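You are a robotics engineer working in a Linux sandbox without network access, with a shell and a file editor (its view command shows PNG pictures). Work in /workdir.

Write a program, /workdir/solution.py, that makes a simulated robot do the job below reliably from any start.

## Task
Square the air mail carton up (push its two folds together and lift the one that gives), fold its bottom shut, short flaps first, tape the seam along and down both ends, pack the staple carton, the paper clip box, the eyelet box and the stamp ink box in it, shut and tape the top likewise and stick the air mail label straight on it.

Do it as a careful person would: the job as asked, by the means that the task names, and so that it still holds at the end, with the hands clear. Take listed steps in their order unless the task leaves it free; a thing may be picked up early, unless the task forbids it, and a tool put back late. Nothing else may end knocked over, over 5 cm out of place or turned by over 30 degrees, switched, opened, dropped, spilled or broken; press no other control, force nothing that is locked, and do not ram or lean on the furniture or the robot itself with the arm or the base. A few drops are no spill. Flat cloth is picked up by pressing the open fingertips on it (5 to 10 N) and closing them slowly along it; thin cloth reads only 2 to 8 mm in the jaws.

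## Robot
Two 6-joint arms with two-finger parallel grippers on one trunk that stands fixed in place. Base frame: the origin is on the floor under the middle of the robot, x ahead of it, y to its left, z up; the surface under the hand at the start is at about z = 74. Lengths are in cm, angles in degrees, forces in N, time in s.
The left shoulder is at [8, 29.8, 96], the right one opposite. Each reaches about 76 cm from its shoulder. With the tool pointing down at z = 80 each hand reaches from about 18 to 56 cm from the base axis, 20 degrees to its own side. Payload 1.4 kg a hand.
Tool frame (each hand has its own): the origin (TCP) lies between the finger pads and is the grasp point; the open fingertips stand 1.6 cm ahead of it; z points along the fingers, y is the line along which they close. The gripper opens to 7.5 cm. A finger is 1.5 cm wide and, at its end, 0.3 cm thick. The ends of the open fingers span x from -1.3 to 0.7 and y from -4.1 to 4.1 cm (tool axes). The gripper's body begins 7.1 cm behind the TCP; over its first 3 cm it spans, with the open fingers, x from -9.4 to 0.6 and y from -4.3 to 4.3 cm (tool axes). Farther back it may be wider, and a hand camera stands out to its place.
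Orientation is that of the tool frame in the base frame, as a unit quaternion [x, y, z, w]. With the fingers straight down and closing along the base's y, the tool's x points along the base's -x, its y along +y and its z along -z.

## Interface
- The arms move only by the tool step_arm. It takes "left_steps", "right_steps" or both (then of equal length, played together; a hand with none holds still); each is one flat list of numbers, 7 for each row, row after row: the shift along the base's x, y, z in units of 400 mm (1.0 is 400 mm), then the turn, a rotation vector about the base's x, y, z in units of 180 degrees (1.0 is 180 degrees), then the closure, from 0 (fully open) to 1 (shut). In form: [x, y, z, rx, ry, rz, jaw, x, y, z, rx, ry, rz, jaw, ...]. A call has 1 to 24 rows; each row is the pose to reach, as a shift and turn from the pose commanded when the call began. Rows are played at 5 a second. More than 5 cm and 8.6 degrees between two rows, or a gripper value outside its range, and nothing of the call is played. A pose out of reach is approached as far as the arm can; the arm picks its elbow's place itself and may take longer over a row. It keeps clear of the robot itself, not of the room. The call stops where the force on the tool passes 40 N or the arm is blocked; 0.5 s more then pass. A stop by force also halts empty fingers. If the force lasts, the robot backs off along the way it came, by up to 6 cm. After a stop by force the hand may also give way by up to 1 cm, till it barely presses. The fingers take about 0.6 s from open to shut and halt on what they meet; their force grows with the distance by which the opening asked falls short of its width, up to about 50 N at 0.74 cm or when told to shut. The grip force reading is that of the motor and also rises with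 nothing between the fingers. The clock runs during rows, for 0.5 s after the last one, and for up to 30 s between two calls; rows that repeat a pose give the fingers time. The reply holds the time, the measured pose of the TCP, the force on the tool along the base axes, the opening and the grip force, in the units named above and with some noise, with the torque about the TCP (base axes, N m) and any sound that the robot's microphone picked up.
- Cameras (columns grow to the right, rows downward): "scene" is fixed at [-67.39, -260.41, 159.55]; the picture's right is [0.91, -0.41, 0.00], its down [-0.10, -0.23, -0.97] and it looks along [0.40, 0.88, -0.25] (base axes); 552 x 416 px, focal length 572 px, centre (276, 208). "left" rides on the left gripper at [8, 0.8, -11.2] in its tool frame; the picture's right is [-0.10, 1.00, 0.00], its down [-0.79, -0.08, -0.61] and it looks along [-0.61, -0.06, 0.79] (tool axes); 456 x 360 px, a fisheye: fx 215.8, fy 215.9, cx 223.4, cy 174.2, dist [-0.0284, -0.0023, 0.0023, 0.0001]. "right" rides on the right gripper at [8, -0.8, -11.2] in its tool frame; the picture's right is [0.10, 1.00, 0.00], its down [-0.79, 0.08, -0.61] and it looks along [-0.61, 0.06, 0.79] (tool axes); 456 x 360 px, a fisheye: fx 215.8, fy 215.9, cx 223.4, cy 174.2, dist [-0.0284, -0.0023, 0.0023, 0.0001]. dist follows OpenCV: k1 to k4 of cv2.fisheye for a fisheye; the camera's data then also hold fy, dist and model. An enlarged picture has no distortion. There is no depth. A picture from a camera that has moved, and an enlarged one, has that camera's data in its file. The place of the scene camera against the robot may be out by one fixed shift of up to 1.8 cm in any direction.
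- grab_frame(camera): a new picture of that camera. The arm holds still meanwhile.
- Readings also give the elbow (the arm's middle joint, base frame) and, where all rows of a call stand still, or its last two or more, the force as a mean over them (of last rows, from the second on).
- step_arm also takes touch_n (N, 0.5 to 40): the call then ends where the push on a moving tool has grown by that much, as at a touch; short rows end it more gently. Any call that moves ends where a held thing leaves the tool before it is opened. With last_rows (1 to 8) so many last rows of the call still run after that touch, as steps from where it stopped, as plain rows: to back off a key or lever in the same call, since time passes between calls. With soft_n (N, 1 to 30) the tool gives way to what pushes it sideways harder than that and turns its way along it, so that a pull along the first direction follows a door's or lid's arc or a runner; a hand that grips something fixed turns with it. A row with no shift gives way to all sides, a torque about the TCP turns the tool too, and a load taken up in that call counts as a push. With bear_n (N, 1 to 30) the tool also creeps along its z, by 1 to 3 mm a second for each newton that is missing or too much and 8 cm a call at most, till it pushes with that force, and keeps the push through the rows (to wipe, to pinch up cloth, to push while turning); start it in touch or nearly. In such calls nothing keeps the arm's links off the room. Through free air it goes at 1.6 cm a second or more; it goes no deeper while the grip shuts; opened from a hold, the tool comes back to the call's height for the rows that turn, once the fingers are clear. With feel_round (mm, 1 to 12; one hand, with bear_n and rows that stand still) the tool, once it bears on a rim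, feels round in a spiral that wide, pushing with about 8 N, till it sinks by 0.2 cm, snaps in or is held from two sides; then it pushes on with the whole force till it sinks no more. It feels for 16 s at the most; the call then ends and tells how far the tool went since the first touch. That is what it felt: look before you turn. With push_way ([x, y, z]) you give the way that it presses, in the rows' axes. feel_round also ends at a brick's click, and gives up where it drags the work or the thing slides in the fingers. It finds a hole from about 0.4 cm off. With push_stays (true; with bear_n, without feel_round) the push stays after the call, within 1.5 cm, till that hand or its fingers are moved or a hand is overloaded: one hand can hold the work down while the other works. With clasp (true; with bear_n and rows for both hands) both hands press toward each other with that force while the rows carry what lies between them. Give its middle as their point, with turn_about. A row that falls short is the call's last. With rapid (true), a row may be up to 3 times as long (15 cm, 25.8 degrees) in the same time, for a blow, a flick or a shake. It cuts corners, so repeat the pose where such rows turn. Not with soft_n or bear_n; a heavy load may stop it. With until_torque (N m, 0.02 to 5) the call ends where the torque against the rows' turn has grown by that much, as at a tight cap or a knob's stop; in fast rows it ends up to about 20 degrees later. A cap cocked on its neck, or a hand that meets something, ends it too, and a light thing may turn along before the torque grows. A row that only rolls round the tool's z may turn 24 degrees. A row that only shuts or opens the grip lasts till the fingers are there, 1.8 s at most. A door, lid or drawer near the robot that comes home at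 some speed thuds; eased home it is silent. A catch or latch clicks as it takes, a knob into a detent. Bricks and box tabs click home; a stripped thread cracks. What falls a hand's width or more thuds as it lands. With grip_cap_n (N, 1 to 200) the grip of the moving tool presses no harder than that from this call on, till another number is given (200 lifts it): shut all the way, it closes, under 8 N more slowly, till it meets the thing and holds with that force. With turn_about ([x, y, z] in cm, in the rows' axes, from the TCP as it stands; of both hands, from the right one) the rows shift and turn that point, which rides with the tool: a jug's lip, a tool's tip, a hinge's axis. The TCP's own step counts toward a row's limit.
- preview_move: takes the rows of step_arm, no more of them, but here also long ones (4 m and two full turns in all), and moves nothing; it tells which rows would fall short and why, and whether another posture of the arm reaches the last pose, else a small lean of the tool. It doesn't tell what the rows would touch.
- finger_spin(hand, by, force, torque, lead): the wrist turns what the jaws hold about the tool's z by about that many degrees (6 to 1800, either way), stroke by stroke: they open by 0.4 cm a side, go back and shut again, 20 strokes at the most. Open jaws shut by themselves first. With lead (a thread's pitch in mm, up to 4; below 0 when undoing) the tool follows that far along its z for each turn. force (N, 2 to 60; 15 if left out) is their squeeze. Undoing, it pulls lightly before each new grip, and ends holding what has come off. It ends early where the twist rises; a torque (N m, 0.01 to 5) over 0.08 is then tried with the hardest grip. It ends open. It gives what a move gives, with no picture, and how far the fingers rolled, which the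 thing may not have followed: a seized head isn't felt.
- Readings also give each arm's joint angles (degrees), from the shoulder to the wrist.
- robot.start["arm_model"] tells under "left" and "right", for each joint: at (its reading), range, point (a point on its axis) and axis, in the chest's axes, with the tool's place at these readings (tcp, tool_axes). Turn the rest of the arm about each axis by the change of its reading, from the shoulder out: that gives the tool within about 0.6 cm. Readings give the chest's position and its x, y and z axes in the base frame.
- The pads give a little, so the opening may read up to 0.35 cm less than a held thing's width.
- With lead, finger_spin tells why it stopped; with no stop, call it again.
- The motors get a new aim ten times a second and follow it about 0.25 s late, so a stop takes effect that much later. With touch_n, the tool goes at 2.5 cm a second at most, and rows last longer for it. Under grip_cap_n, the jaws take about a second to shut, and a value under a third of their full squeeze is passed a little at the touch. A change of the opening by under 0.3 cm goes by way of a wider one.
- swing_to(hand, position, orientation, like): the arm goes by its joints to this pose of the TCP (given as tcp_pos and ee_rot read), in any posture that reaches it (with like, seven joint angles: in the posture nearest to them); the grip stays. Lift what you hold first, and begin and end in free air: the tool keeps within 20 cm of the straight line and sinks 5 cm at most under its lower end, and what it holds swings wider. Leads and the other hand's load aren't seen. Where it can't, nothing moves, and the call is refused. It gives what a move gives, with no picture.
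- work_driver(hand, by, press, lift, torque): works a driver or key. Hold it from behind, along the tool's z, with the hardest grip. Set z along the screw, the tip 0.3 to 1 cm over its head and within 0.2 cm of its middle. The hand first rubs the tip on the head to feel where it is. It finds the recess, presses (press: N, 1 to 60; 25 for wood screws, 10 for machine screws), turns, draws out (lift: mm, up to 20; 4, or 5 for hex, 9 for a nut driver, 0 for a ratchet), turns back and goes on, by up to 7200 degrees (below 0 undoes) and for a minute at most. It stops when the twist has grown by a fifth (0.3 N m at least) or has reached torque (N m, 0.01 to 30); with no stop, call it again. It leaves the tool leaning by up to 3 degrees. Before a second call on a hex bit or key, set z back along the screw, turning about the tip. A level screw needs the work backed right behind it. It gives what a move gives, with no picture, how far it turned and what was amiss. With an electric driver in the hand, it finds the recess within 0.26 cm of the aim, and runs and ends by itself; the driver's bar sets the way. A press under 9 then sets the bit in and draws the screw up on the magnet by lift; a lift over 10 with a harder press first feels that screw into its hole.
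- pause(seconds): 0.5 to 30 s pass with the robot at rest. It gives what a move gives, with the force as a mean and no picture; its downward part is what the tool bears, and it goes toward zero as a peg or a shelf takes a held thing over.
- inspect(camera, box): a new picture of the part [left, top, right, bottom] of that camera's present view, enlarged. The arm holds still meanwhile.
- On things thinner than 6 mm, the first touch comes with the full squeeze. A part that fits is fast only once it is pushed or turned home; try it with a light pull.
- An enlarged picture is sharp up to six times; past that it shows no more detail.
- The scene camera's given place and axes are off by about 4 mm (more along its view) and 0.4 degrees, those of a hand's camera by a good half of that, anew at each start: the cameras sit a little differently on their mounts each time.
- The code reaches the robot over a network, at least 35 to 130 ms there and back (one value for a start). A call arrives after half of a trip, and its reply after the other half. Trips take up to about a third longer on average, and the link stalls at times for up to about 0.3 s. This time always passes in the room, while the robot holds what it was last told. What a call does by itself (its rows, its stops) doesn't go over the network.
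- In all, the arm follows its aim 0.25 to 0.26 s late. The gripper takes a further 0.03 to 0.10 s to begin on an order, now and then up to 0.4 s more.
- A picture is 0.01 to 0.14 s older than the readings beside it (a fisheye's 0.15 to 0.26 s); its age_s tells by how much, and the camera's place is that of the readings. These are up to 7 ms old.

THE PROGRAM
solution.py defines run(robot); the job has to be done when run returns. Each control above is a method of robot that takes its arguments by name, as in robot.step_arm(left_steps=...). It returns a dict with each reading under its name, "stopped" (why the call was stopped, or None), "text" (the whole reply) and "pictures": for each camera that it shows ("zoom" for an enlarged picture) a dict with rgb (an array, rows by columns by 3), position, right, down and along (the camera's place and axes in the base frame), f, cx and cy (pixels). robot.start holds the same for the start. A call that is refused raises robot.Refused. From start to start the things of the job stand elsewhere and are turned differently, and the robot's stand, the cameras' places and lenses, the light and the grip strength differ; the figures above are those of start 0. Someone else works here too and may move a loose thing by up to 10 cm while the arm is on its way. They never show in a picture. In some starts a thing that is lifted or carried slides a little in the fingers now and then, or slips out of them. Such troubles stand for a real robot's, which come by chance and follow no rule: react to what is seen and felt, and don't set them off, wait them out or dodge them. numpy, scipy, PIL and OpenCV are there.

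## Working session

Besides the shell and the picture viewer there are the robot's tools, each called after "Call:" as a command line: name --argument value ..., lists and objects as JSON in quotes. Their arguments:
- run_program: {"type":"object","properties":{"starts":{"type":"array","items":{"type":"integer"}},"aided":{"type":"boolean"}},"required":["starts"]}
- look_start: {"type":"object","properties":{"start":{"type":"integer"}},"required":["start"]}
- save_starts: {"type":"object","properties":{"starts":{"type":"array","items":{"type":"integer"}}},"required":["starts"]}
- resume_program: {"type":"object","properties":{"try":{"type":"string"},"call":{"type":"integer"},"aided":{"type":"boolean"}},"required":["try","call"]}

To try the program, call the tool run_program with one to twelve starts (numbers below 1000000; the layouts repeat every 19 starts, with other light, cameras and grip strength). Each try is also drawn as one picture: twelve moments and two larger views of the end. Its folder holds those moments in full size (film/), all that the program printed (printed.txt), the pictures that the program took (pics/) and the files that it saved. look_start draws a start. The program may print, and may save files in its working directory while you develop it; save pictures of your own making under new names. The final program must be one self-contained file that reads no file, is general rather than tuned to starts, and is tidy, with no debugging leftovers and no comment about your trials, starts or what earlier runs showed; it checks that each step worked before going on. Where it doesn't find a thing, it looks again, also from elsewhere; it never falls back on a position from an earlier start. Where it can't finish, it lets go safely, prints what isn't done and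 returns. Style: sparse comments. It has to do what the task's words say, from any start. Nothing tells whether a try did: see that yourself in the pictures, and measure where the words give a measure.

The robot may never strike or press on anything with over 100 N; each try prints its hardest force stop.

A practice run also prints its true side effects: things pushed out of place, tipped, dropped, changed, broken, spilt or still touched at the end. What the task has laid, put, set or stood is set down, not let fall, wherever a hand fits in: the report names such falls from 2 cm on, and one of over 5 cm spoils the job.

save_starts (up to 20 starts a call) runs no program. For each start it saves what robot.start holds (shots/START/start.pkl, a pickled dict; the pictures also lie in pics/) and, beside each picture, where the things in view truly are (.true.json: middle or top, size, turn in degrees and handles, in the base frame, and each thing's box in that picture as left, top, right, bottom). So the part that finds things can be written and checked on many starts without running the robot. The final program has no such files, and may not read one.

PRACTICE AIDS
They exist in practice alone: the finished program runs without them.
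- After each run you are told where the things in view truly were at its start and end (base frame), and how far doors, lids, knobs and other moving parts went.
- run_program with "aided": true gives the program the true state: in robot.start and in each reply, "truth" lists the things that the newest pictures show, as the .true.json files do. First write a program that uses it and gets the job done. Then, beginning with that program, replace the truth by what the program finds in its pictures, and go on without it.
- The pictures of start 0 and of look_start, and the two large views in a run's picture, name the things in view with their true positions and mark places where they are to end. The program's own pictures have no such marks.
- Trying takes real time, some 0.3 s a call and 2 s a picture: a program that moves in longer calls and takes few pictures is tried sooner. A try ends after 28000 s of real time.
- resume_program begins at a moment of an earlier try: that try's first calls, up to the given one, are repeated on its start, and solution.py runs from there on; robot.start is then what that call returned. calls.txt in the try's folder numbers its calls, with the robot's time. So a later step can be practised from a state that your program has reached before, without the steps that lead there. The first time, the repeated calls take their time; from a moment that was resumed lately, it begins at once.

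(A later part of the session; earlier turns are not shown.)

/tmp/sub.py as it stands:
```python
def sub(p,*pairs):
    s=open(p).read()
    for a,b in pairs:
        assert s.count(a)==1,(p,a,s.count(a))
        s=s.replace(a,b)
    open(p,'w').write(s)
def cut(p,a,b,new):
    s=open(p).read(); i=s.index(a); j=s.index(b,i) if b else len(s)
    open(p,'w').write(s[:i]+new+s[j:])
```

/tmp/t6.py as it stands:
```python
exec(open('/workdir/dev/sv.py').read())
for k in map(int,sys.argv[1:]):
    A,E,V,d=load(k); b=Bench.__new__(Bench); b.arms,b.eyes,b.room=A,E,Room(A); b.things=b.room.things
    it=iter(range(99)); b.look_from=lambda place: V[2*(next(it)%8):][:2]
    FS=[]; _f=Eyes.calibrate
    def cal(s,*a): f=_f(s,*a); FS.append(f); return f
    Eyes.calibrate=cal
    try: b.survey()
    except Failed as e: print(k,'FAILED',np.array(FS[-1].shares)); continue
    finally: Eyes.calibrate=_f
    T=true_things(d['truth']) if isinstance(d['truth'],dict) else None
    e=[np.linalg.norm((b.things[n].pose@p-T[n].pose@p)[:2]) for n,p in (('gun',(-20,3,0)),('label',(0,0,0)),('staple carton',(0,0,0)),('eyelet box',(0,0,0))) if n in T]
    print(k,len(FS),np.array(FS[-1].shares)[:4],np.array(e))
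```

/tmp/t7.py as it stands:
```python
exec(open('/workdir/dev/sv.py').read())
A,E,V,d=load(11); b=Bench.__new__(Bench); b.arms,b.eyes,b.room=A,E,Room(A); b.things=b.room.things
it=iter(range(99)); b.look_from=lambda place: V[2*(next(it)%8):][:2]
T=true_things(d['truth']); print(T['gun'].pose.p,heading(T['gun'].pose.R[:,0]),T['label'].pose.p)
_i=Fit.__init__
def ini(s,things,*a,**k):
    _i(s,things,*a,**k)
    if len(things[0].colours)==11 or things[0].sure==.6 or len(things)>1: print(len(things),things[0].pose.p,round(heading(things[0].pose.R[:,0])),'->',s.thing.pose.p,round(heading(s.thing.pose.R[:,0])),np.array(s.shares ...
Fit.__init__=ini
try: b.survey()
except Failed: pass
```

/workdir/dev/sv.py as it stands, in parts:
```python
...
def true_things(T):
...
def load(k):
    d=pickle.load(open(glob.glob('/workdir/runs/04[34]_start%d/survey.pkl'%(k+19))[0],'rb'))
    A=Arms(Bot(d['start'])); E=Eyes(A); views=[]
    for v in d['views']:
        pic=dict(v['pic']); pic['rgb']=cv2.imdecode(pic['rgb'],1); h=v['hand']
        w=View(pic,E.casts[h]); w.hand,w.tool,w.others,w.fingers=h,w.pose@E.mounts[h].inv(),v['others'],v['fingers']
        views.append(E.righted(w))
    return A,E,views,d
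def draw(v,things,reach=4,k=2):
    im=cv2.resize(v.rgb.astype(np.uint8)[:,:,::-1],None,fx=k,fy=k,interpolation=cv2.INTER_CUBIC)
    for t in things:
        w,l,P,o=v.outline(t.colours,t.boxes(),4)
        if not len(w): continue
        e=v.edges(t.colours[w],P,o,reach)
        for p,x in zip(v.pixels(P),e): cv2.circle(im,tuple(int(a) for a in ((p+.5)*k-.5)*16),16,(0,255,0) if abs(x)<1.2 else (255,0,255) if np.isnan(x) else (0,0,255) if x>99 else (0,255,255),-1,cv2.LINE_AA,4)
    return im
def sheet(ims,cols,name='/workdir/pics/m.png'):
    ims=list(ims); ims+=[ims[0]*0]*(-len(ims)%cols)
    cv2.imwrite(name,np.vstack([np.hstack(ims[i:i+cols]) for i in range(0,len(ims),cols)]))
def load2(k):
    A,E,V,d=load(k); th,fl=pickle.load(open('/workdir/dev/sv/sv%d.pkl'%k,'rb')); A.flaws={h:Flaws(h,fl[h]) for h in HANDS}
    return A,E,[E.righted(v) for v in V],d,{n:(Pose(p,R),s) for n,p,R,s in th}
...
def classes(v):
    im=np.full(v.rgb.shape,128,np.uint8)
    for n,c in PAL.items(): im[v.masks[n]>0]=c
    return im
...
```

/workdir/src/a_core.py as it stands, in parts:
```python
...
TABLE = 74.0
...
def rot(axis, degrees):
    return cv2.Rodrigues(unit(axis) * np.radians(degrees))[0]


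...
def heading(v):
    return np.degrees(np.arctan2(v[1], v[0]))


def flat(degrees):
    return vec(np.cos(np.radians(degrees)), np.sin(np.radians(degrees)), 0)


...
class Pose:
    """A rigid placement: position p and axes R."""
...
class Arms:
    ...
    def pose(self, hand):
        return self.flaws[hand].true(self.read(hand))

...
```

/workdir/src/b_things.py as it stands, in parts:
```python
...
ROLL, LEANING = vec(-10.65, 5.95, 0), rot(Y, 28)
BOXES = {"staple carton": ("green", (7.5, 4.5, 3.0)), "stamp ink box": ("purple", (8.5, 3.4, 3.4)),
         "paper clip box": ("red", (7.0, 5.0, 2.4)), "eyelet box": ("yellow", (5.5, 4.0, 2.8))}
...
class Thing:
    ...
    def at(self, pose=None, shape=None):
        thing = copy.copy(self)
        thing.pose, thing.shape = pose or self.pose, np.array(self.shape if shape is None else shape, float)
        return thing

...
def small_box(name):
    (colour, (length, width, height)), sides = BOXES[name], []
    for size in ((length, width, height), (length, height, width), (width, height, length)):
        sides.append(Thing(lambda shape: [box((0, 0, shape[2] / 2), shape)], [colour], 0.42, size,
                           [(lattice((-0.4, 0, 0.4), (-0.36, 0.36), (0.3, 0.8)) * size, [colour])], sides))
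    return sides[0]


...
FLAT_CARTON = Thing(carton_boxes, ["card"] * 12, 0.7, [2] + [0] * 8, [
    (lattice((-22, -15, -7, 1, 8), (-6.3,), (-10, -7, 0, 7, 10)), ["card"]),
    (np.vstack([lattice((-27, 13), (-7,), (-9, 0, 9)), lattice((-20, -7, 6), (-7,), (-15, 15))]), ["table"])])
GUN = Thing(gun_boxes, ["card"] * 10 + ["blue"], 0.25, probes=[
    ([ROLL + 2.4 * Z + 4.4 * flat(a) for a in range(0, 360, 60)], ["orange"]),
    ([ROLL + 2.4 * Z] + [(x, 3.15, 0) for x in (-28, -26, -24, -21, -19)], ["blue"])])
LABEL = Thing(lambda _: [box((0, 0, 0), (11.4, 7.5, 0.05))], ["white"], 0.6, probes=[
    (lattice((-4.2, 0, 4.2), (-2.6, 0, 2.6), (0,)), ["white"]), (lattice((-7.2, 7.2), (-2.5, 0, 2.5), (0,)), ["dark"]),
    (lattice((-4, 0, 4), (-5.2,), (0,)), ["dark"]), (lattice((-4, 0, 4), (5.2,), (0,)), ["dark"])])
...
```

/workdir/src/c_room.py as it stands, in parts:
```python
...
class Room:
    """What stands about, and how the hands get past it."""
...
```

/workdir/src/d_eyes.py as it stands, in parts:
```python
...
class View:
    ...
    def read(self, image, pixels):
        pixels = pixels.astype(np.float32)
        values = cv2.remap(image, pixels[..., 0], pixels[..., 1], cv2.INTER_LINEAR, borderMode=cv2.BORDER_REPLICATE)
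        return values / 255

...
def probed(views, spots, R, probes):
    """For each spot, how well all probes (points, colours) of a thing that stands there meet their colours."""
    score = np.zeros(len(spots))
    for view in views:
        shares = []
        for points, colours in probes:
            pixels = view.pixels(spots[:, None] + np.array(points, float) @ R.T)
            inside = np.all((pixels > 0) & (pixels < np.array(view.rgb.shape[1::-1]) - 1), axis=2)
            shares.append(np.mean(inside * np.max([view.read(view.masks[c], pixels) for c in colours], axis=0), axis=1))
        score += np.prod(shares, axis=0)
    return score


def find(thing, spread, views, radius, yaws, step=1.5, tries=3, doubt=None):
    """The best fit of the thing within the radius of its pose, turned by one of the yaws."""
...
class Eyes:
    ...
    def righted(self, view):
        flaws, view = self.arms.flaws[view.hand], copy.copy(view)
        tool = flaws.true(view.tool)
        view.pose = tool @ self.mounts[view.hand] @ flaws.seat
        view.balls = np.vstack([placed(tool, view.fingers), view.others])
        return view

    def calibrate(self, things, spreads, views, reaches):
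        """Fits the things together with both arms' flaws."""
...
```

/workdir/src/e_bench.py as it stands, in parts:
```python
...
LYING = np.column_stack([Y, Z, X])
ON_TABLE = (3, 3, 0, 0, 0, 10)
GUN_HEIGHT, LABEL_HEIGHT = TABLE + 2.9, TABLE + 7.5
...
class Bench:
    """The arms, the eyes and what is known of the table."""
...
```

```bash
cd /workdir && cat src/e_bench.py src/f_carry.py src/y_run.py src/zz_main.py
```

```text
# ---------------------------------------------------------------- keeping track of the things

SURVEY = ((28, 36, 102, 0, 80), (38, 34, 107, 0, 60), (31, 20, 104, -52, 68), (37, 33, 90, -1, 50, 48, 12),
          (41, 16, 89, -3, 86, -7, 105), (40, 14, 90, 16, 35, 12, 81), (36, 18, 87, -23, 101, 19, -103),
          (34, 15, 98, -5, 26, 41, -96))
LOOKOUTS = ((29, 32, 101, -27, 72), (28, 36, 102, 0, 80), (38, 34, 107, 0, 60), (27, 22, 105, -45, 62))
LYING = np.column_stack([Y, Z, X])
ON_TABLE = (3, 3, 0, 0, 0, 10)
GUN_HEIGHT, LABEL_HEIGHT = TABLE + 2.9, TABLE + 7.5


def mottle(views, points):
    """How much the colour changes along a row of points."""
    total = 0.0
    for view in views:
        red, _, blue = view.read(view.rgb, view.pixels(points)[None])[0].T
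        total += np.abs(np.diff((red - blue)[view.shows(points)])).sum()
    return total


class Bench:
    """The arms, the eyes and what is known of the table."""

    def __init__(self, robot):
        self.arms = Arms(robot)
        self.room, self.eyes = Room(self.arms), Eyes(self.arms)
        self.things, self.carried, self.grips = self.room.things, {}, {}
        self.near = self.left_end = self.right_end = self.spot = self.flat_spot = self.gun_home = self.gun_park = None

    def views(self, hands=HANDS, hiding=HANDS):
        held = np.vstack([NOTHING] + [placed(self.arms.pose(h), self.room.held[h]) for h in hiding])
        return [self.eyes.view(h, held) for h in hands]

    def look_from(self, place, hands=HANDS):
        hands = [h for h in hands if not len(self.room.held[h])]
        self.room.travel(**{h: stance(h, *place) for h in hands}, opening=0, hold=1)
        return self.views(hands)

    def survey(self):
        """Finds the things and, from how they look out of many postures, the arms' flaws."""
        wanted = {"gun": (GUN.at(Pose((50, -20, GUN_HEIGHT))), range(-180, 180, 12)),
                  "label": (LABEL.at(Pose((55, -25, LABEL_HEIGHT))), range(-80, 81, 10)),
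                  "poster": (POSTER.at(Pose((60, 0, TABLE))), range(-30, 31, 10)),
                  **{name: (small_box(name).at(Pose((45, 20, TABLE))), range(0, 180, 20)) for name in BOXES}}
        for places in (SURVEY, LOOKOUTS[::-1] + SURVEY[3:], SURVEY):
            views = [view for place in places for view in self.look_from(place)]
            carton = find(FLAT_CARTON.at(Pose((42, 14, TABLE + 7.38), LYING)), ON_TABLE, views[:6], 40, range(-90, 90, 10),
                          step=2.5, doubt=np.diag(np.tile((0.6, 0.6, 0.6, 2, 2, 2), 6) ** 2)).thing
            carton = self.eyes.calibrate([carton], [ON_TABLE], views, (40, 30, 20, 14, 9, 6)).thing
            views = [self.eyes.righted(view) for view in views]
            bottom, top = (mottle(views, carton.pose @ lattice(np.linspace(-23, 9, 80), (-6.2,), (z,))) for z in (-4.3, 4.3))
            if top > bottom:
                carton = carton.at(carton.pose.turned(Z, 180, carton.pose @ (-7, 0, 0)))
            found = {"carton": carton}
            for name, (thing, yaws) in wanted.items():
                found[name] = find(thing, ON_TABLE, views[:8], 55, yaws).thing
            fit = self.eyes.calibrate(list(found.values()), [ON_TABLE] * len(found), views, (12, 9, 6, 4, 3))
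            if fit.sure:
                self.things.update(zip(found, fit.things))
                return self.map_table([self.eyes.righted(view) for view in views[:8]])
        raise Failed("not all things were found")

    def map_table(self, views):
        xs, ys = np.arange(8.0, 50), np.arange(-85.0, 86)
        rows = [lattice((x,), ys, (TABLE,)) for x in xs]
        seen = np.array([np.max([v.shows(row) * v.read(v.masks["table"], v.pixels(row)[None])[0] for v in views], axis=0)
                         for row in rows])
        first = np.argmax(seen[:, np.abs(ys) < 55].mean(axis=1) > 0.45)
        ends = ys[seen[first + 3:first + 15].mean(axis=0) > 0.5]
        self.near, self.right_end, self.left_end = xs[first], ends[0], ends[-1]
        self.room.fixed = {"table": [box((self.near + 37, 0, TABLE - 2), (76, 180, 4))],
                           "walls": [box((self.near + 76, 0, 100), (2, 180, 80)), box((50, self.left_end + 1, 100), (120, 2, 80))],
                           "feeder": FEEDER.at(self.things["label"].pose).boxes(),
                           "stand": POSTER_STAND.at(self.things["poster"].pose).boxes()}
        foot = self.things["poster"].pose @ lattice((0,), np.linspace(-21, 21, 43), (0,))
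        far = foot[np.abs(foot[:, 1]) < 13, 0].min(initial=99)
        self.spot = vec(min(max(42, self.near + 13), far - 14.5), 2, TABLE)

    def see(self, name, views, spread=ON_TABLE, radius=13, yaws=range(-45, 46, 15)):
        """Whether the views show the thing where it should be or round about; notes its place."""
        fit = locate(self.things[name], spread, views, radius, yaws)
        if fit.sure:
            self.things[name] = fit.thing
        return fit.sure

    def seek(self, name, spread=ON_TABLE, others=()):
        """Looks for the thing, as it should be or in one of these other states, from one lookout after the other."""
        views, states = [], [self.things[name], *others]
        for place in LOOKOUTS:
            views += self.look_from(place)
            for reach in [(13, range(-45, 46, 15)), (55, range(-180, 180, 15))][:1 + (place != LOOKOUTS[0])]:
                fit = max((locate(state, spread, views, *reach) for state in states), key=lambda fit: fit.share)
                if fit.sure:
                    self.things[name] = fit.thing
                    return views
        raise Failed(f"the {name} is not to be seen")

    def hover(self, name, plan, opening, spread=ON_TABLE):
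        """Takes the hands to the poses that plan() gives for the thing; says whether it is still where it was."""
        before, goals = self.things[name], plan()
        self.room.travel(**goals, opening=opening, hold=1)
        views = self.views(HANDS if name == "carton" else goals)
        if not (self.see(name, views, spread) and before.pose.near(self.things[name].pose, 1.5, 5)):
            self.seek(name, spread)
        if not before.pose.near(self.things[name].pose, 2.5, 8):
            return False
        goals = plan()
        if not all(goal.near(self.arms.want[h], 2.5, 10) for h, goal in goals.items()):
            self.room.travel(**goals, opening=opening)
        return True

    def follow(self, name, plan, opening, spread=ON_TABLE):
        """Hovers over the thing, wherever it has been moved to."""
        if not any(self.hover(name, plan, opening, spread) for _ in range(4)):
            raise Failed(f"the {name} does not stay where it is seen")

    def both(self, path, **options):
        return self.arms.move(**{h: path(h) for h in HANDS}, **options)


# ---------------------------------------------------------------- carrying the tape gun and the boxes

GUN_BALLS = np.vstack([beads((-28, 3.15, 0), (-17, 3.15, 0), 1.5, 5), beads((-4, 2, 0), (-0.5, 0.3, 0), 2.4, 2),
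                       [(*(ROLL + 3.1 * flat(a)), 2.6) for a in range(0, 360, 45)]])
GUN_MIDDLE, GUN_WEIGHT, HANDLE = vec(-12, 4.5, 0), 4.5, 2.2
FORWARD = [Pose((-22.6, 3.15, height), down(0, lean)) for lean, height in ((0, -0.5), (-8, 0.3), (10, -0.7))]
BACKWARD = Pose((-19.4, 3.15, -0.7), down(180))
HANDY = vec(36, 30, TABLE)

# In the carton: the box's place along and across the seam and its tilt; the hand's lean and its place along the box.
SLOTS = {"staple carton": (2.3, 1.2, 1, -1, 2.3), "paper clip box": (-6.0, 1.8, 8.5, 31, 0.2),
         "eyelet box": (-6.4, -3.8, -19, 34, 0.2), "stamp ink box": (1.4, -4.2, -18, -5, 0.9)}


def way_up(pose, balls, rise):
    """From the table up into the air, out from under the robot's beam first where that is needed."""
    out = max(0, 17.5 - (placed(pose, balls) @ (1, 0, 0, -1)).min()) * X
    return [pose.shifted(by) for by in ([0.3 * Z, out + 0.3 * Z] if out[0] else []) + [out + rise * Z]]


def holds(bench, hand, width):
    return abs(bench.arms.width(hand) - width) < 1


def take_up(bench, hand, name, grip, balls, weight, rise, width, **squeeze):
    """Grips the thing under the hand and lifts it; says whether it has come along."""
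    arms, at = bench.arms, bench.things[name].pose @ grip
    wide, balls = arms.opening[hand], placed(grip.inv(), balls)
    if not (arms.go(hand, at.shifted(2.5 * Z), speed=14) or arms.go(hand, at, speed=4, hold=1)):
        arms.grip(hand, 0, **squeeze)
        if holds(bench, hand, width):
            bench.room.held[hand], arms.load[hand] = balls, (weight[0] * Z, grip.inv() @ weight[1])
            arms.wait(0.5)
            stopped = arms.go(hand, way_up(at, balls, rise), speed=9)
            if holds(bench, hand, width):
                if not stopped:
                    bench.carried[name], bench.grips[hand] = bench.things.pop(name), grip
                    return True
                arms.go(hand, at, speed=8)
    let_go(bench, hand, wide)
    arms.go(hand, at.shifted(rise * Z))
    return False


def let_go(bench, hand, opening):
    arms = bench.arms
    bench.room.held[hand], arms.load[hand], arms.point[hand] = NOTHING, (np.zeros(3), TIP), TIP
    arms.go(hand, arms.want[hand])
    arms.grip(hand, opening, grip_cap_n=200)


def set_down(bench, hand, name, pose, grip, rise, width, opening):
    """Carries the held thing to the pose and leaves it there; says whether it stayed in the hand so long."""
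    arms, end = bench.arms, pose @ grip
    *low, high = way_up(end, bench.room.held[hand], rise)
    bench.room.travel(**{hand: high}, speed=15, spin=30)
    kept = holds(bench, hand, width)
    if kept:
        arms.go(hand, (low[-1] if low else end).shifted(2 * Z), speed=12)
        arms.go(hand, low[::-1] + [end], speed=4, hold=1)
    let_go(bench, hand, opening)
    if kept:
        arms.shift(hand, rise * Z)
    bench.things[name] = bench.carried.pop(name).at(pose)
    return kept


def gun_grip(bench, grips, poses):
    """The easiest of the grips for the gun at all these poses."""
    return bench.room.easiest("right", grips, lambda grip: [(pose @ grip).shifted(z * Z) for pose in poses for z in (0, 10)],
                              but=("gun", "carton", "table"), opening=5.5, enough=2.2)


def take_gun(bench, grips, goals=()):
    """Picks the gun up; returns the grip, or None if it has been moved or has not come along."""
    def grip():
        return gun_grip(bench, grips, [bench.things["gun"].pose, *goals])[0]

    if bench.hover("gun", lambda: {"right": (bench.things["gun"].pose @ grip()).shifted(10 * Z)}, 5.5):
        chosen, bench.gun_home = grip(), bench.gun_home or bench.things["gun"].pose
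        if take_up(bench, "right", "gun", chosen, GUN_BALLS, (GUN_WEIGHT, GUN_MIDDLE), 11, HANDLE):
            return chosen
    return None


def lay_gun(bench, goal, grip):
    """Sets the held gun down and says whether it is then seen to lie at the goal."""
    if not (set_down(bench, "right", "gun", goal, grip, 11, HANDLE, 5.5) and bench.see("gun", bench.views(["right"]))):
        bench.seek("gun")
    return goal.near(bench.things["gun"].pose, 2.5, 10)


def move_gun(bench, goal):
    for _ in range(6):
        if (grip := take_gun(bench, FORWARD, [goal])) and lay_gun(bench, goal, grip):
            return
    raise Failed("the tape gun could not be moved")


def draw_gun(bench):
    """Picks the gun up the way round that taping needs."""
    for _ in range(5):
        pose = bench.things["gun"].pose
        if not pose.near(bench.gun_park, 3, 12) and gun_grip(bench, [BACKWARD], [pose])[1] < 1:
            move_gun(bench, bench.gun_park)
        if take_gun(bench, [BACKWARD]):
            return
    raise Failed("the tape gun could not be picked up")


def parking_place(bench):
    """A place aside for the gun, turned so far that it can be gripped from either end."""
    best, lane = (None, -np.inf), work_room(bench, "right")
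    obstacles = bench.room.obstacles(("gun", "carton", "table"))
    places = lattice(np.arange(bench.near + 6, 50, 2), np.arange(-30, bench.right_end + 8, -2), range(25, 75, 6))
    costs = 0.02 * np.linalg.norm(places[:, :2] - (36, -38), axis=1)
    for (x, y, yaw), cost in zip(places[np.argsort(costs)], np.sort(costs)):
        pose = Pose((x, y, GUN_HEIGHT), rot(Z, yaw)) @ Pose(-ROLL)
        balls = placed(pose, GUN_BALLS)
        score = min(clear_of(balls, obstacles), apart(balls, lane) + 0.5, margin("right", pose @ BACKWARD) / 8, 2.5)
        if "carton" in bench.things:
            score = min(score, clear_of(balls, bench.things["carton"].boxes()))
        if score - cost > best[1]:
            score = min(score, gun_grip(bench, [BACKWARD], [pose])[1], gun_grip(bench, FORWARD[:1], [pose])[1])
            best = max(best, (pose, score - cost), key=lambda pair: pair[1])
    return best[0]


def box_opening(thing):
    return min(OPEN, thing.shape[1] + 2.8)


def box_grips(thing, lean, along, skew=0, tilt=0):
    """A grip across the box from either end."""
    height = max(thing.shape[2] - 1.7, 0.8) + 0.06 * abs(tilt)
    return [Pose(R=rot(Z, end)) @ tip(vec(along, 0, height), down(skew, lean) @ rot(X, tilt)) for end in (0, 180)]


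def easiest_grip(bench, name, thing, grips):
    low = (name, "table") + ("carton",) * int(bench.things["carton"].shape[0] < 45)
    return bench.room.easiest("left", grips, lambda grip: [(thing.pose @ grip).shifted(z * Z) for z in (0.3, 7)],
                              but=low, opening=box_opening(thing), enough=1.8)


def packing_grip(bench, name, thing):
    return easiest_grip(bench, name, thing, box_grips(thing, *SLOTS[name][3:]))


def any_grip(bench, name, thing):
    """The most upright grip that has room, and that room."""
    slants = itertools.product((0, 15, -15, 30, 40, 48), (0, 15, -15), (0, 8, -8))
    return easiest_grip(bench, name, thing, [
        grip for lean, skew, tilt in sorted(slants, key=lambda slant: np.abs(slant) @ (1, 1.5, 4))
        for grip in box_grips(thing, lean, (1.9 - thing.shape[0] / 2) * (lean > 30), skew, tilt)])


def take_box(bench, name, choose):
    """Picks the box up with the grip that is chosen for it; returns that grip, or None if the box has not come along."""
    def grip():
        return choose(bench, name, bench.things[name])

    if not (bench.hover(name, lambda: {"left": (bench.things[name].pose @ grip()[0]).shifted(7 * Z)},
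                        box_opening(bench.things[name])) and lies_flat(bench.things[name])):
        return None
    (chosen, ease), (length, width, height) = grip(), bench.things[name].shape
    balls = beads((-length / 3, 0, height / 2), (length / 3, 0, height / 2), width / 2, 3)
    if ease > 0.3 and take_up(bench, "left", name, chosen, balls, (1.0, height / 2 * Z), 7, width, grip_cap_n=25):
        return chosen
    bench.seek(name)
    return None


def hooking(bench, name):
    """Where the fingertips catch behind a far box, and where they pull it."""
    thing = bench.things[name]
    pull = unit(HANDY - thing.pose.p)
    behind = np.min(thing.shape[:2] / 2 / (np.abs(pull @ thing.pose.R)[:2] + 1e-6)) + 0.6
    return thing.pose.p + (thing.shape[2] - 0.6) * Z - behind * pull, 10 * pull


def tipping(bench, name):
    """Where the fingertips press on a box that stands on edge, and where they pull it over."""
    pose, height = bench.things[name].pose, bench.things[name].shape[2]
    obstacles = bench.room.obstacles((name, "table"))
    pull = max((pose.R[:, 1], -pose.R[:, 1]), key=lambda pull: pull @ unit(HANDY - pose.p)
               + min(clear_of(beads(pose.p + 4 * pull, pose.p + (height + 1) * pull, 2, 2), obstacles), 3))
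    return pose.p + height * Z + 0.3 * pull, height * (0.9 * pull - 0.3 * Z)


def drag_box(bench, name, way, opening):
    arms = bench.arms

    def stroke():
        top, pull = way(bench, name)
        points = [top + 6 * Z, top, top + pull]
        leans = [facing("left", heading(top - (6, 30, 0)), pitch, 0, roll)
                 for roll in (0, 70, -70) for pitch in (75, 60, 50, 42)[opening > 0:]]
        R = bench.room.easiest("left", leans, lambda R: [tip(p, R) for p in points], (name,), opening, 2)[0]
        return [tip(p, R) for p in points]

    if not bench.hover(name, lambda: {"left": stroke()[0]}, opening):
        return
    (_, top, end), thing = stroke(), bench.things[name]
    pull = (end.p - top.p) * (1, 1, 0)
    if not arms.go("left", [top, (top, -2.5 * Z)], speed=6, hold=1):
        arms.go("left", (end, 2 * unit(pull) - 2 * Z), speed=5)
    arms.go("left", [arms.want["left"].shifted(-0.7 * unit(pull)), arms.want["left"].shifted(7 * Z - unit(pull))])
    bench.things[name] = thing.sides[0].at(thing.pose.shifted(0.9 * pull))
    if not bench.see(name, bench.views(["left"]), yaws=range(0, 180, 15)):
        bench.seek(name)


def readiness(bench, name, thing):
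    """Over 1 where the box is out of the carton's way and can be gripped as it is to be packed."""
    return min(thing.pose.p[1] - 27, clear_of(work_room(bench, "left"), thing.boxes()), packing_grip(bench, name, thing)[1])


def free_spot(bench, name, grip):
    thing, best = bench.carried[name], (None, -np.inf)
    others = [bench.things[other].pose.p for other in BOXES if other in bench.things] + [vec(0, 0, 0)]
    spots = lattice(np.arange(max(bench.near + 5, 27), 56, 2), np.arange(31, bench.left_end - 6, 2), (TABLE,))
    costs = 0.3 * np.maximum(11 - cdist(spots, others).min(axis=1), 0) + 0.01 * np.linalg.norm(spots - (46, 34, TABLE), axis=1)
    for spot, cost in zip(spots[np.argsort(costs)], np.sort(costs)):
        if 1.8 - cost > best[1]:
            there = thing.at(Pose(spot, rot(Z, heading(spot - (6, 30, 0)) - heading(grip.R[:, 1]) + 90)))
            score = min(readiness(bench, name, there), easiest_grip(bench, name, there, [grip])[1], 1.8)
            best = max(best, (there.pose, score - cost), key=lambda pair: pair[1])
    return best[0]


def put_aside(bench, name, grip):
    thing = bench.carried[name]
    if not (set_down(bench, "left", name, free_spot(bench, name, grip), grip, 7, thing.shape[1], box_opening(thing))
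            and bench.see(name, bench.views(["left"]))):
        bench.seek(name)


def stage_box(bench, name, ready):
    """Moves the box till it lies so that ready() gives over 1 for it."""
    for _ in range(8):
        thing = bench.things[name]
        if not lies_flat(thing):
            drag_box(bench, name, tipping, 0)
        elif ready(thing) > 1:
            return
        elif any_grip(bench, name, thing)[1] < 1:
            drag_box(bench, name, hooking, 2.5)
        elif grip := take_box(bench, name, any_grip):
            put_aside(bench, name, grip)
    raise Failed(f"the {name} could not be brought within reach")


def make_room(bench):
    feeder = np.concatenate([bench.room.fixed["feeder"], bench.things["label"].boxes()])
    for y in np.arange(-2, 4.1, 0.5):
        bench.flat_spot = vec(bench.spot[0], y, TABLE)
        if clear_of(arm_balls("right", beside_fold("right", Pose(bench.flat_spot), FOLD_GAP, 0)), feeder) > 1:
            break
    bench.room.travel(**HOME)
    bench.gun_park = parking_place(bench)
    move_gun(bench, bench.gun_park)
    bench.room.travel(right=HOME["right"])
    for name in sorted(BOXES, key=lambda name: bench.things[name].pose.p[0]):
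        stage_box(bench, name, lambda thing: readiness(bench, name, thing))


# ---------------------------------------------------------------- the job

def put_gun_back(bench):
    if bench.gun_home:
        move_gun(bench, bench.gun_home)
    bench.room.travel(**HOME)


def put_held_back(bench):
    for name, thing in list(bench.carried.items()):
        hand, width = ("right", HANDLE) if name == "gun" else ("left", thing.shape[1])
        set_down(bench, hand, name, thing.pose, bench.grips[hand], 11, width, min(width + 3, OPEN))


STEPS = (("find the things", Bench.survey), ("make room", make_room), ("square the carton up", square_up),
         ("turn its bottom up", stand_on_top), ("fold the bottom shut", fold_shut), ("tape the bottom", tape_shut),
         ("stand the carton on its bottom", stand_on_bottom), ("pack the boxes", pack_boxes), ("fold the top shut", fold_shut),
         ("tape the top", tape_shut), ("stick the label on", stick_label), ("put the tape gun back", put_gun_back))


def run(robot):
    bench = Bench(robot)
    for done, (_, step) in enumerate(STEPS):
        try:
            step(bench)
        except (Failed, robot.Refused) as trouble:
            print(f"Stopped: {trouble}. Not done: " + ", ".join(words for words, _ in STEPS[done:]) + ".")
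            for tidy in (put_held_back, put_gun_back):
                with contextlib.suppress(Failed, robot.Refused):
                    tidy(bench)
            return
    print("The carton is packed, taped and labelled.")
```

```bash
cd /workdir && python3 /tmp/t7.py; cat dev/sv.py
```

```text
[ 44.85 -39.34  76.9 ] 10.0 [ 43.5 -50.   81.5]
1 [ 44.  -27.5  76.9] 36 -> [ 44.42 -23.38  76.9 ] 44 [0.13] 40
1 [ 36.5 -18.5  76.9] 60 -> [ 44.04 -22.2   76.9 ] 48 [0.12] 38
1 [ 42.5 -21.5  76.9] 48 -> [ 44.18 -22.59  76.9 ] 47 [0.13] 42
1 [ 43.  -50.5  81.5] 0 -> [ 43.07 -50.63  81.5 ] 0 [0.81] 76
1 [46.  14.  81.5] -40 -> [45.39 12.55 81.5 ] -76 [0.13] 26
1 [44.5  2.  81.5] -80 -> [44.77  2.83 81.5 ] -69 [0.13] 25
8 [29.68  1.69 81.38] 90 -> [29.85  1.74 81.38] 90 [0.95 0.08 0.78 0.56 0.75 0.61 0.84 0.76] 1167
1 [ 44.  -27.5  76.9] 36 -> [ 44.34 -23.06  76.9 ] 46 [0.14] 44
1 [ 36.5 -18.5  76.9] 60 -> [ 44.14 -23.01  76.9 ] 46 [0.13] 40
1 [ 42.5 -21.5  76.9] 48 -> [ 44.09 -22.56  76.9 ] 47 [0.14] 44
1 [ 43.  -50.5  81.5] 0 -> [ 43.   -50.55  81.5 ] 1 [0.8] 72
1 [46.  14.  81.5] -40 -> [45.81 13.12 81.5 ] -67 [0.09] 17
1 [44.5  2.  81.5] -80 -> [44.78  2.96 81.5 ] -68 [0.14] 27
8 [29.68  1.69 81.38] 90 -> [29.87  1.73 81.38] 90 [0.96 0.1  0.78 0.56 0.75 0.6  0.84 0.8 ] 1309
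1 [ 44.  -27.5  76.9] 36 -> [ 44.55 -24.23  76.9 ] 40 [0.14] 45
1 [ 36.5 -18.5  76.9] 60 -> [ 37.14 -17.8   76.9 ] 59 [0.03] 12
1 [ 42.5 -21.5  76.9] 48 -> [ 44.31 -23.29  76.9 ] 45 [0.11] 36
1 [44.5  2.  81.5] -80 -> [44.    1.29 81.5 ] -75 [0.11] 22
1 [52.  15.5 81.5] 20 -> [52.49 15.93 81.5 ] -5 [0.19] 43
1 [44.5  3.5 81.5] 80 -> [45.09  3.55 81.5 ] 64 [0.17] 34
8 [29.67  1.7  81.38] 90 -> [29.83  1.73 81.38] 90 [0.96 0.09 0.14 0.56 0.76 0.62 0.85 0.76] 1172
import sys,glob,pickle,time
for f in sorted(glob.glob('/workdir/src/[a-y]*.py')): exec(compile(open(f).read(),f,'exec'))
np.set_printoptions(precision=2,suppress=True,linewidth=220)
def true_things(T):
    out={}
    t=T['inside']; y=t['yaw']
    R=np.column_stack([flat(y+180),Z,flat(y+90)])
    out['carton']=CARTON.at(Pose(vec(*t['top'][:2],74.38+7)+4.5*flat(y+90),R),[T['left wall']['now']]+[0]*8)
    t=T['blue tape gun']; R=rot(Z,t['yaw']); out['gun']=GUN.at(Pose(vec(*t['centre'])+R@vec(14.25,-5.3,0),R))
    t=T['air mail label']; out['label']=LABEL.at(Pose(t['centre'],rot(Z,t['yaw']+90)))
    for n in BOXES:
        if n in T: t=T[n]; out[n]=small_box(n).at(Pose((*t['centre'][:2],74),rot(Z,t['yaw'])))
    return out
class Bot:
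    def __init__(s,start): s.start=start
def load(k):
    d=pickle.load(open(glob.glob('/workdir/runs/04[34]_start%d/survey.pkl'%(k+19))[0],'rb'))
    A=Arms(Bot(d['start'])); E=Eyes(A); views=[]
    for v in d['views']:
        pic=dict(v['pic']); pic['rgb']=cv2.imdecode(pic['rgb'],1); h=v['hand']
        w=View(pic,E.casts[h]); w.hand,w.tool,w.others,w.fingers=h,w.pose@E.mounts[h].inv(),v['others'],v['fingers']
        views.append(E.righted(w))
    return A,E,views,d
def draw(v,things,reach=4,k=2):
    im=cv2.resize(v.rgb.astype(np.uint8)[:,:,::-1],None,fx=k,fy=k,interpolation=cv2.INTER_CUBIC)
    for t in things:
        w,l,P,o=v.outline(t.colours,t.boxes(),4)
        if not len(w): continue
        e=v.edges(t.colours[w],P,o,reach)
        for p,x in zip(v.pixels(P),e): cv2.circle(im,tuple(int(a) for a in ((p+.5)*k-.5)*16),16,(0,255,0) if abs(x)<1.2 else (255,0,255) if np.isnan(x) else (0,0,255) if x>99 else (0,255,255),-1,cv2.LINE_AA,4)
    return im
def sheet(ims,cols,name='/workdir/pics/m.png'):
    ims=list(ims); ims+=[ims[0]*0]*(-len(ims)%cols)
    cv2.imwrite(name,np.vstack([np.hstack(ims[i:i+cols]) for i in range(0,len(ims),cols)]))
def load2(k):
    A,E,V,d=load(k); th,fl=pickle.load(open('/workdir/dev/sv/sv%d.pkl'%k,'rb')); A.flaws={h:Flaws(h,fl[h]) for h in HANDS}
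    return A,E,[E.righted(v) for v in V],d,{n:(Pose(p,R),s) for n,p,R,s in th}
PAL={"table":(120,80,40),"card":(90,150,200),"orange":(0,120,255),"yellow":(0,255,255),"green":(0,200,0),"purple":(200,0,150),"red":(0,0,255),"blue":(255,0,0),"white":(255,255,255),"black":(30,30,30)}
def classes(v):
    im=np.full(v.rgb.shape,128,np.uint8)
    for n,c in PAL.items(): im[v.masks[n]>0]=c
    return im
def crop(im,v,p,r=60,k=1):
    u=(v.pixels(np.array(p,float))*k).astype(int); im=np.pad(im,((2000,2000),(2000,2000),(0,0))) if False else cv2.copyMakeBorder(im,r*k,r*k,r*k,r*k,0)
    u=np.clip(u,0,np.array(im.shape[1::-1])-2*r*k); return im[u[1]:u[1]+2*r*k,u[0]:u[0]+2*r*k]
def _unpack(o):
    if isinstance(o,tuple) and o and isinstance(o[0],str):
        if o[0]=="__pose__": return Pose(o[1],o[2])
        if o[0]=="__flaws__": return Flaws(o[1],o[2])
        if o[0]=="__thing__": return (FLAT_CARTON if o[3]=="carton" and o[2][0]<20 else {"carton":CARTON,"gun":GUN,"label":LABEL,"poster":POSTER,**{n:small_box(n) for n in BOXES}}[o[3]]).at(_unpack(o[1]),o[2])
    if isinstance(o,dict): return {k:_unpack(v) for k,v in o.items()}
    if isinstance(o,(list,tuple)): return type(o)(_unpack(v) for v in o)
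    return o
def wfiles(run,pat='*'): return sorted(glob.glob('/workdir/runs/%s/w_%s.pkl'%(run,pat)))
def wload(f):
    d=_unpack(pickle.load(open(f,'rb'))); v=View(dict(d['lens'],rgb=cv2.imdecode(d['lens']['rgb'],1)),d['cast'],d['balls']); v.pose=d['pose']; v.hand=d['hand']; v.d=d; v.name=f.split('/')[-1][2:-4]; v.run=f.split('/')[-2]
    return v
def show(v,k=1,txt=None):
    im=cv2.resize(v.rgb[:,:,::-1],None,fx=k,fy=k,interpolation=cv2.INTER_CUBIC); cv2.putText(im,txt or v.run[4:]+' '+v.name,(2,12),0,.42,(0,255,255),1); return im
```

```bash
cd /workdir && cat > /tmp/t8.py <<'E'
exec(open('/workdir/dev/sv.py').read())
A,E,V,d,th=load2(11)
T=true_things(d['truth'])
g=T['gun']; f=GUN.at(Pose((44.2,-22.6,76.9),rot(Z,46)))
print(th['gun'][0].p, heading(th['gun'][0].R[:,0]))
sheet([draw(v,[g,f],k=1) for v in V[:8] if v.hand=='right']+[classes(v) for v in V[:8] if v.hand=='right'],4)
E
python3 /tmp/t8.py
```

```text
[ 44.48 -39.69  76.9 ] 9.501497859104386
```

View /workdir/pics/m.png

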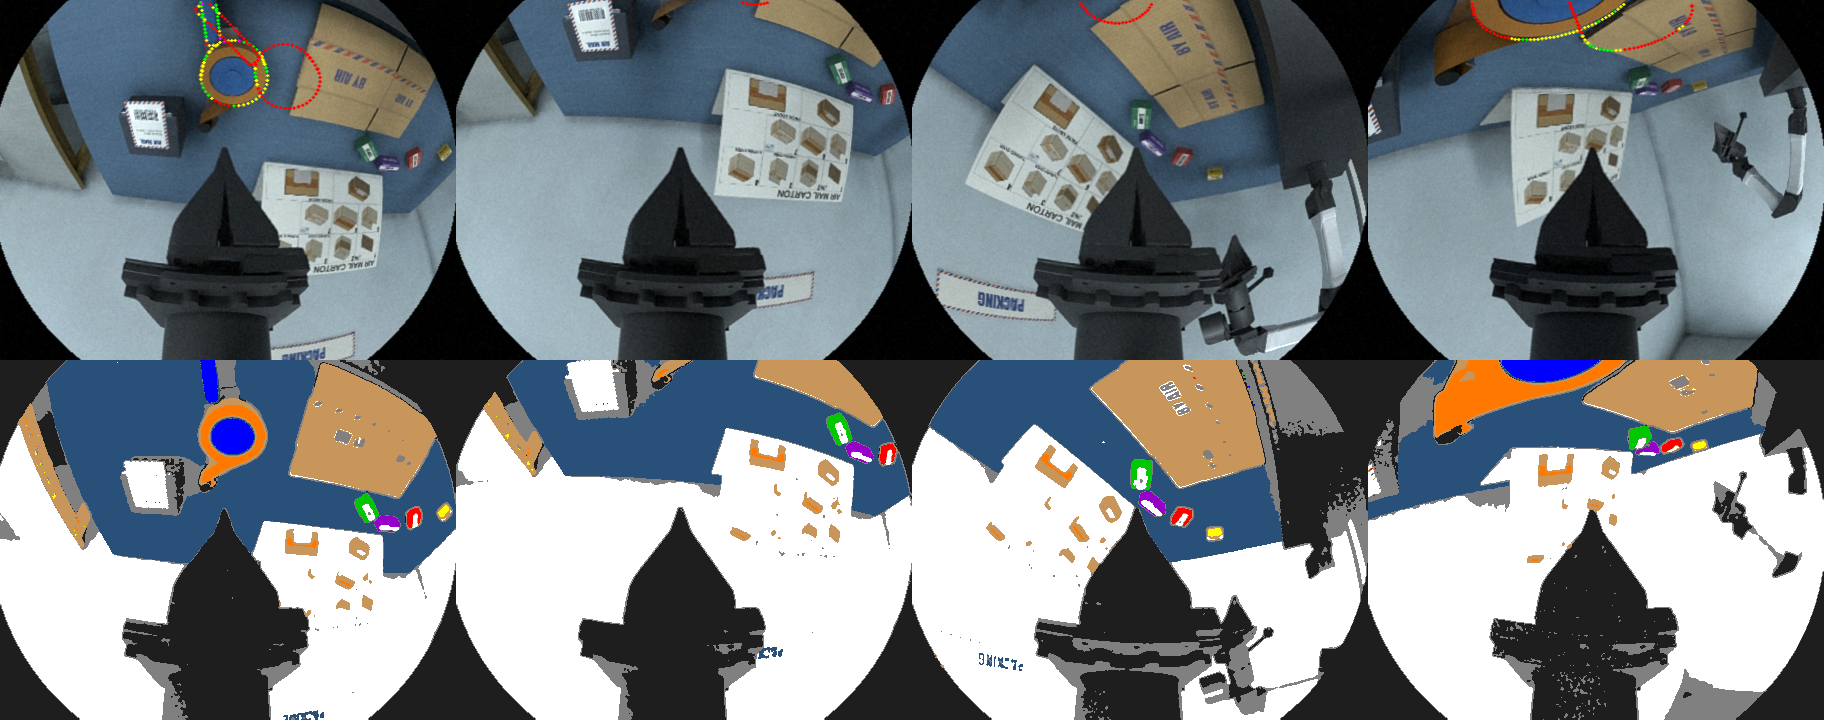

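```bash
cd /workdir && cat > /tmp/t8.py <<'E'
exec(open('/workdir/dev/sv.py').read())
A,E,V,d=load(11)
b=Bench.__new__(Bench); b.arms,b.eyes,b.room=A,E,Room(A); b.things=b.room.things
views=V
carton = find(FLAT_CARTON.at(Pose((42, 14, TABLE + 7.38), LYING)), ON_TABLE, views[:6], 40, range(-90, 90, 10),
                          step=2.5, doubt=np.diag(np.tile((0.6, 0.6, 0.6, 2, 2, 2), 6) ** 2)).thing
carton = E.calibrate([carton], [ON_TABLE], views, (40, 30, 20, 14, 9, 6)).thing
views = [E.righted(view) for view in views][:8]
for p,y in (((44.85,-39.3),10),((44,-39.5),12),((45.5,-39.5),12),((44,-41),0),((44,-27.5),36),((36.5,-18.5),60)):
    print(p,y,np.array([probed([v],np.array([[*p,76.9]]),rot(Z,y),GUN.probes)[0] for v in views]), [np.array([probed([views[1]],np.array([[*p,76.9]]),rot(Z,y),[q])[0] for q in GUN.probes])])
E
python3 /tmp/t8.py
```

```text
(44.85, -39.3) 10 [0.07 0.53 0.   0.   0.13 0.   0.   0.  ] [array([0.8 , 0.67])]
(44, -39.5) 12 [0.03 0.42 0.   0.   0.07 0.   0.   0.  ] [array([0.84, 0.5 ])]
(45.5, -39.5) 12 [0.05 0.42 0.   0.   0.   0.   0.   0.  ] [array([0.63, 0.67])]
(44, -41) 0 [0.06 0.13 0.   0.   0.12 0.   0.   0.  ] [array([0.79, 0.17])]
(44, -27.5) 36 [0.   0.   0.   0.   0.56 0.   0.28 0.  ] [array([0.  , 0.19])]
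(36.5, -18.5) 60 [0.   0.   0.   0.   0.17 0.   0.5  0.  ] [array([0.  , 0.03])]
```

```bash
cd /workdir && cat > /tmp/t8.py <<'E'
exec(open('/workdir/dev/sv.py').read())
old=probed
def new(views, spots, R, probes):
    score, bare = np.zeros(len(spots)), 1.0
    for view in views:
        shares = []
        for points, colours in [*probes, (probes[0][0], ["table"])]:
            pixels = view.pixels(spots[:, None] + np.array(points, float) @ R.T)
            inside = np.all((pixels > 0) & (pixels < np.array(view.rgb.shape[1::-1]) - 1), axis=2)
            shares.append(np.mean(inside * np.max([view.read(view.masks[c], pixels) for c in colours], axis=0), axis=1))
        score, bare = score + np.prod(shares[:-1], axis=0), bare + shares[-1]
    return score / bare
for k in map(int,sys.argv[1:]):
    A,E,V,d=load(k); T=true_things(d['truth'])
    probed=old
    carton = find(FLAT_CARTON.at(Pose((42, 14, TABLE + 7.38), LYING)), ON_TABLE, V[:6], 40, range(-90, 90, 10),
                          step=2.5, doubt=np.diag(np.tile((0.6, 0.6, 0.6, 2, 2, 2), 6) ** 2)).thing
    carton = E.calibrate([carton], [ON_TABLE], V, (40, 30, 20, 14, 9, 6)).thing
    views = [E.righted(view) for view in V][:8]
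    wanted = {"gun": (GUN.at(Pose((50, -20, GUN_HEIGHT))), range(-180, 180, 12)),
                  "label": (LABEL.at(Pose((55, -25, LABEL_HEIGHT))), range(-80, 81, 10)),
                  **{name: (small_box(name).at(Pose((45, 20, TABLE))), range(0, 180, 20)) for name in BOXES}}
    out=[]
    for f in (old,new):
        r=[]
        for n,(thing,yaws) in wanted.items():
            if n not in T: r.append(np.nan); continue
            marks=np.arange(-36,37)*1.5
            spots=thing.pose.p+[(x,y,0) for x in marks for y in marks if np.hypot(x,y)<=55]; spots=spots[(spots[:,0]>10)&(spots[:,0]<95)]
            S=np.array([f(views,spots,rot(Z,y),thing.probes) for y in yaws]).max(0)
            near=np.linalg.norm((spots-T[n].pose.p)[:,:2],axis=1)<4.5
            r.append(S[~near].max()/S[near].max())
        out.append(np.array(r))
    print(k,*out)
E
export OMP_NUM_THREADS=1; python3 /tmp/t8.py $(seq 0 9) > /tmp/a.txt 2>&1 & python3 /tmp/t8.py $(seq 10 18) > /tmp/b.txt 2>&1; wait; cat /tmp/a.txt /tmp/b.txt
```

```text
0 [0.85 0.7  0.62 0.6  0.63 0.48] [0.48 0.43 0.19 0.26 0.26 0.11]
1 [0.89 0.5  0.69 0.71 0.56 0.57] [0.57 0.34 0.37 0.18 0.23 0.16]
2 [0.66 0.53 0.54 0.64 0.5  0.4 ] [0.46 0.46 0.16 0.21 0.14 0.11]
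3 [0.78 0.79 0.6  0.58 0.73 0.42] [0.67 0.5  0.18 0.26 0.36 0.17]
4 [0.73 0.42 0.7  0.75 0.58 0.52] [0.36 0.24 0.32 0.32 0.3  0.13]
5 [0.99 0.52 0.63 0.83 0.71 0.38] [0.61 0.21 0.19 0.33 0.34 0.12]
6 [0.89 0.5  0.69 0.75 0.82 0.39] [0.69 0.22 0.27 0.23 0.18 0.2 ]
7 [0.95 0.49 0.61 0.65 0.58 0.37] [0.82 0.25 0.63 0.3  0.22 0.07]
8 [0.74 0.69 0.44 0.77 0.46 0.46] [0.38 0.42 0.12 0.32 0.13 0.13]
9 [0.66 0.63 0.55 0.9  0.59 0.53] [0.35 0.33 0.25 0.45 0.13 0.13]
10 [0.57 0.49 0.54 0.83 0.63 0.47] [0.36 0.39 0.2  0.26 0.14 0.37]
11 [1.32 0.95 0.57 0.67 0.49 0.29] [1.2  0.45 0.23 0.26 0.12 0.09]
12 [0.58 0.4  0.64 0.61 0.64 0.37] [0.42 0.28 0.56 0.31 0.23 0.44]
13 [1.17 0.69 0.64 0.56 0.55 0.39] [0.48 0.4  0.26 0.2  0.19 0.12]
14 [0.58 0.68 0.62 0.94 0.76 0.45] [0.3  0.6  0.2  0.75 0.24 0.08]
15 [0.86 0.9  0.59 0.63 0.57 0.39] [0.54 0.45 0.14 0.22 0.31 0.1 ]
16 [0.76 0.72 0.59 0.62 0.52 0.5 ] [0.72 0.39 0.14 0.42 0.21 0.12]
17 [0.79 0.84 0.75 0.74 0.52 0.35] [1.03 0.52 0.76 0.27 0.12 0.11]
18 [0.82 0.64 0.51 0.71 0.61 0.38] [0.65 0.48 0.48 0.22 0.17 0.09]
```

```bash
cd /workdir && python3 - <<'E'
exec(open('/tmp/sub.py').read())
sub('src/b_things.py',('''    ([ROLL + 2.4 * Z] + [(x, 3.15, 0) for x in (-28, -26, -24, -21, -19)], ["blue"])])''',
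'''    ([ROLL + 2.4 * Z + 1.5 * flat(a) for a in range(0, 360, 120)], ["blue"]),
    ([ROLL + 2.4 * Z] + [(x, 3.15, 0) for x in (-28, -26, -24, -21, -19)], ["blue"])])'''))
sub('src/d_eyes.py',('''    """For each spot, how well all probes (points, colours) of a thing that stands there meet their colours."""
    score = np.zeros(len(spots))
    for view in views:
        shares = []
        for points, colours in probes:''','''    """For each spot, how well all probes (points, colours) of a thing that stands there meet their colours.

    Views that show the bare table in the place of the first probe count against the spot."""
    score, bare = 0.0, 1.0
    for view in views:
        shares = []
        for points, colours in [*probes, (probes[0][0], ["table"])]:'''),
('''        score += np.prod(shares, axis=0)
    return score
''','''        score, bare = score + np.prod(shares[:-1], axis=0), bare + shares[-1]
    return score / bare
'''))
E
sed -i 's/for f in (old,new):/for f in (old,):/' /tmp/t8.py
export OMP_NUM_THREADS=1; python3 /tmp/t8.py $(seq 0 9) > /tmp/a.txt 2>&1 & python3 /tmp/t8.py $(seq 10 18) > /tmp/b.txt 2>&1; wait; cat /tmp/a.txt /tmp/b.txt
python3 /tmp/t6.py $(seq 0 9) > /tmp/a.txt 2>&1 & python3 /tmp/t6.py $(seq 10 18) > /tmp/b.txt 2>&1; wait; cat /tmp/a.txt /tmp/b.txt
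```

```text
0 [0.51 0.43 0.19 0.26 0.26 0.11]
1 [0.54 0.34 0.37 0.18 0.24 0.16]
2 [0.32 0.45 0.16 0.22 0.14 0.11]
3 [0.85 0.5  0.18 0.26 0.36 0.17]
4 [0.36 0.24 0.32 0.32 0.3  0.13]
5 [0.62 0.21 0.19 0.33 0.34 0.12]
6 [0.56 0.22 0.27 0.23 0.18 0.2 ]
7 [0.56 0.25 0.62 0.29 0.19 0.07]
8 [0.38 0.42 0.12 0.32 0.13 0.13]
9 [0.35 0.33 0.25 0.45 0.13 0.13]
10 [0.2  0.39 0.2  0.26 0.14 0.37]
11 [0.45 0.45 0.23 0.26 0.12 0.09]
12 [0.42 0.28 0.56 0.31 0.23 0.44]
13 [0.4  0.4  0.26 0.2  0.19 0.12]
14 [0.3  0.6  0.2  0.75 0.24 0.08]
15 [0.5  0.45 0.14 0.22 0.31 0.1 ]
16 [0.51 0.39 0.14 0.42 0.21 0.12]
17 [0.76 0.52 0.77 0.28 0.12 0.11]
18 [0.76 0.48 0.48 0.22 0.17 0.09]
0 2 [0.93 0.77 0.87 0.55] [0.15 0.2  0.41 0.53]
1 2 [0.89 0.72 0.88 0.55] [0.24 0.48 0.55 0.26]
2 2 [0.91 0.77 0.9  0.51] [0.22 0.47 0.46 0.3 ]
3 2 [0.93 0.75 0.82 0.53] [0.43 0.66 0.24 0.42]
4 2 [0.96 0.68 0.89 0.53] [0.22 0.47 0.68 0.55]
5 2 [0.92 0.64 0.86 0.53] [0.2  0.21 0.58 0.27]
6 2 [0.95 0.67 0.88 0.58] [0.23 0.35 0.49 0.51]
7 2 [0.93 0.63 0.87 0.57] [0.27 0.64 0.38 0.25]
8 2 [0.95 0.74 0.81 0.54] [0.48 0.48 0.58 0.24]
9 2 [0.94 0.69 0.72 0.55] [0.06 0.47 0.34 0.13]
10 2 [0.96 0.75 0.87 0.51] [0.08 0.22 0.79 0.37]
11 2 [0.95 0.7  0.79 0.56] [0.43 0.75 0.22 0.24]
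12 2 [0.93 0.76 0.9  0.57] [0.2  0.44 0.49 0.34]
13 2 [0.95 0.79 0.9  0.59] [0.14 0.36 0.27 0.35]
14 2 [0.95 0.73 0.82 0.56] [0.33 0.23 0.56 0.66]
15 2 [0.93 0.7  0.84 0.59] [0.22 0.3  0.49 0.36]
16 2 [0.93 0.69 0.84 0.48] [0.2  0.17 0.33 0.6 ]
17 2 [0.89 0.67 0.81 0.53] [0.18 0.84 0.14 0.15]
18 2 [0.92 0.75 0.81 0.54] [0.05 0.41 0.32 0.12]
```

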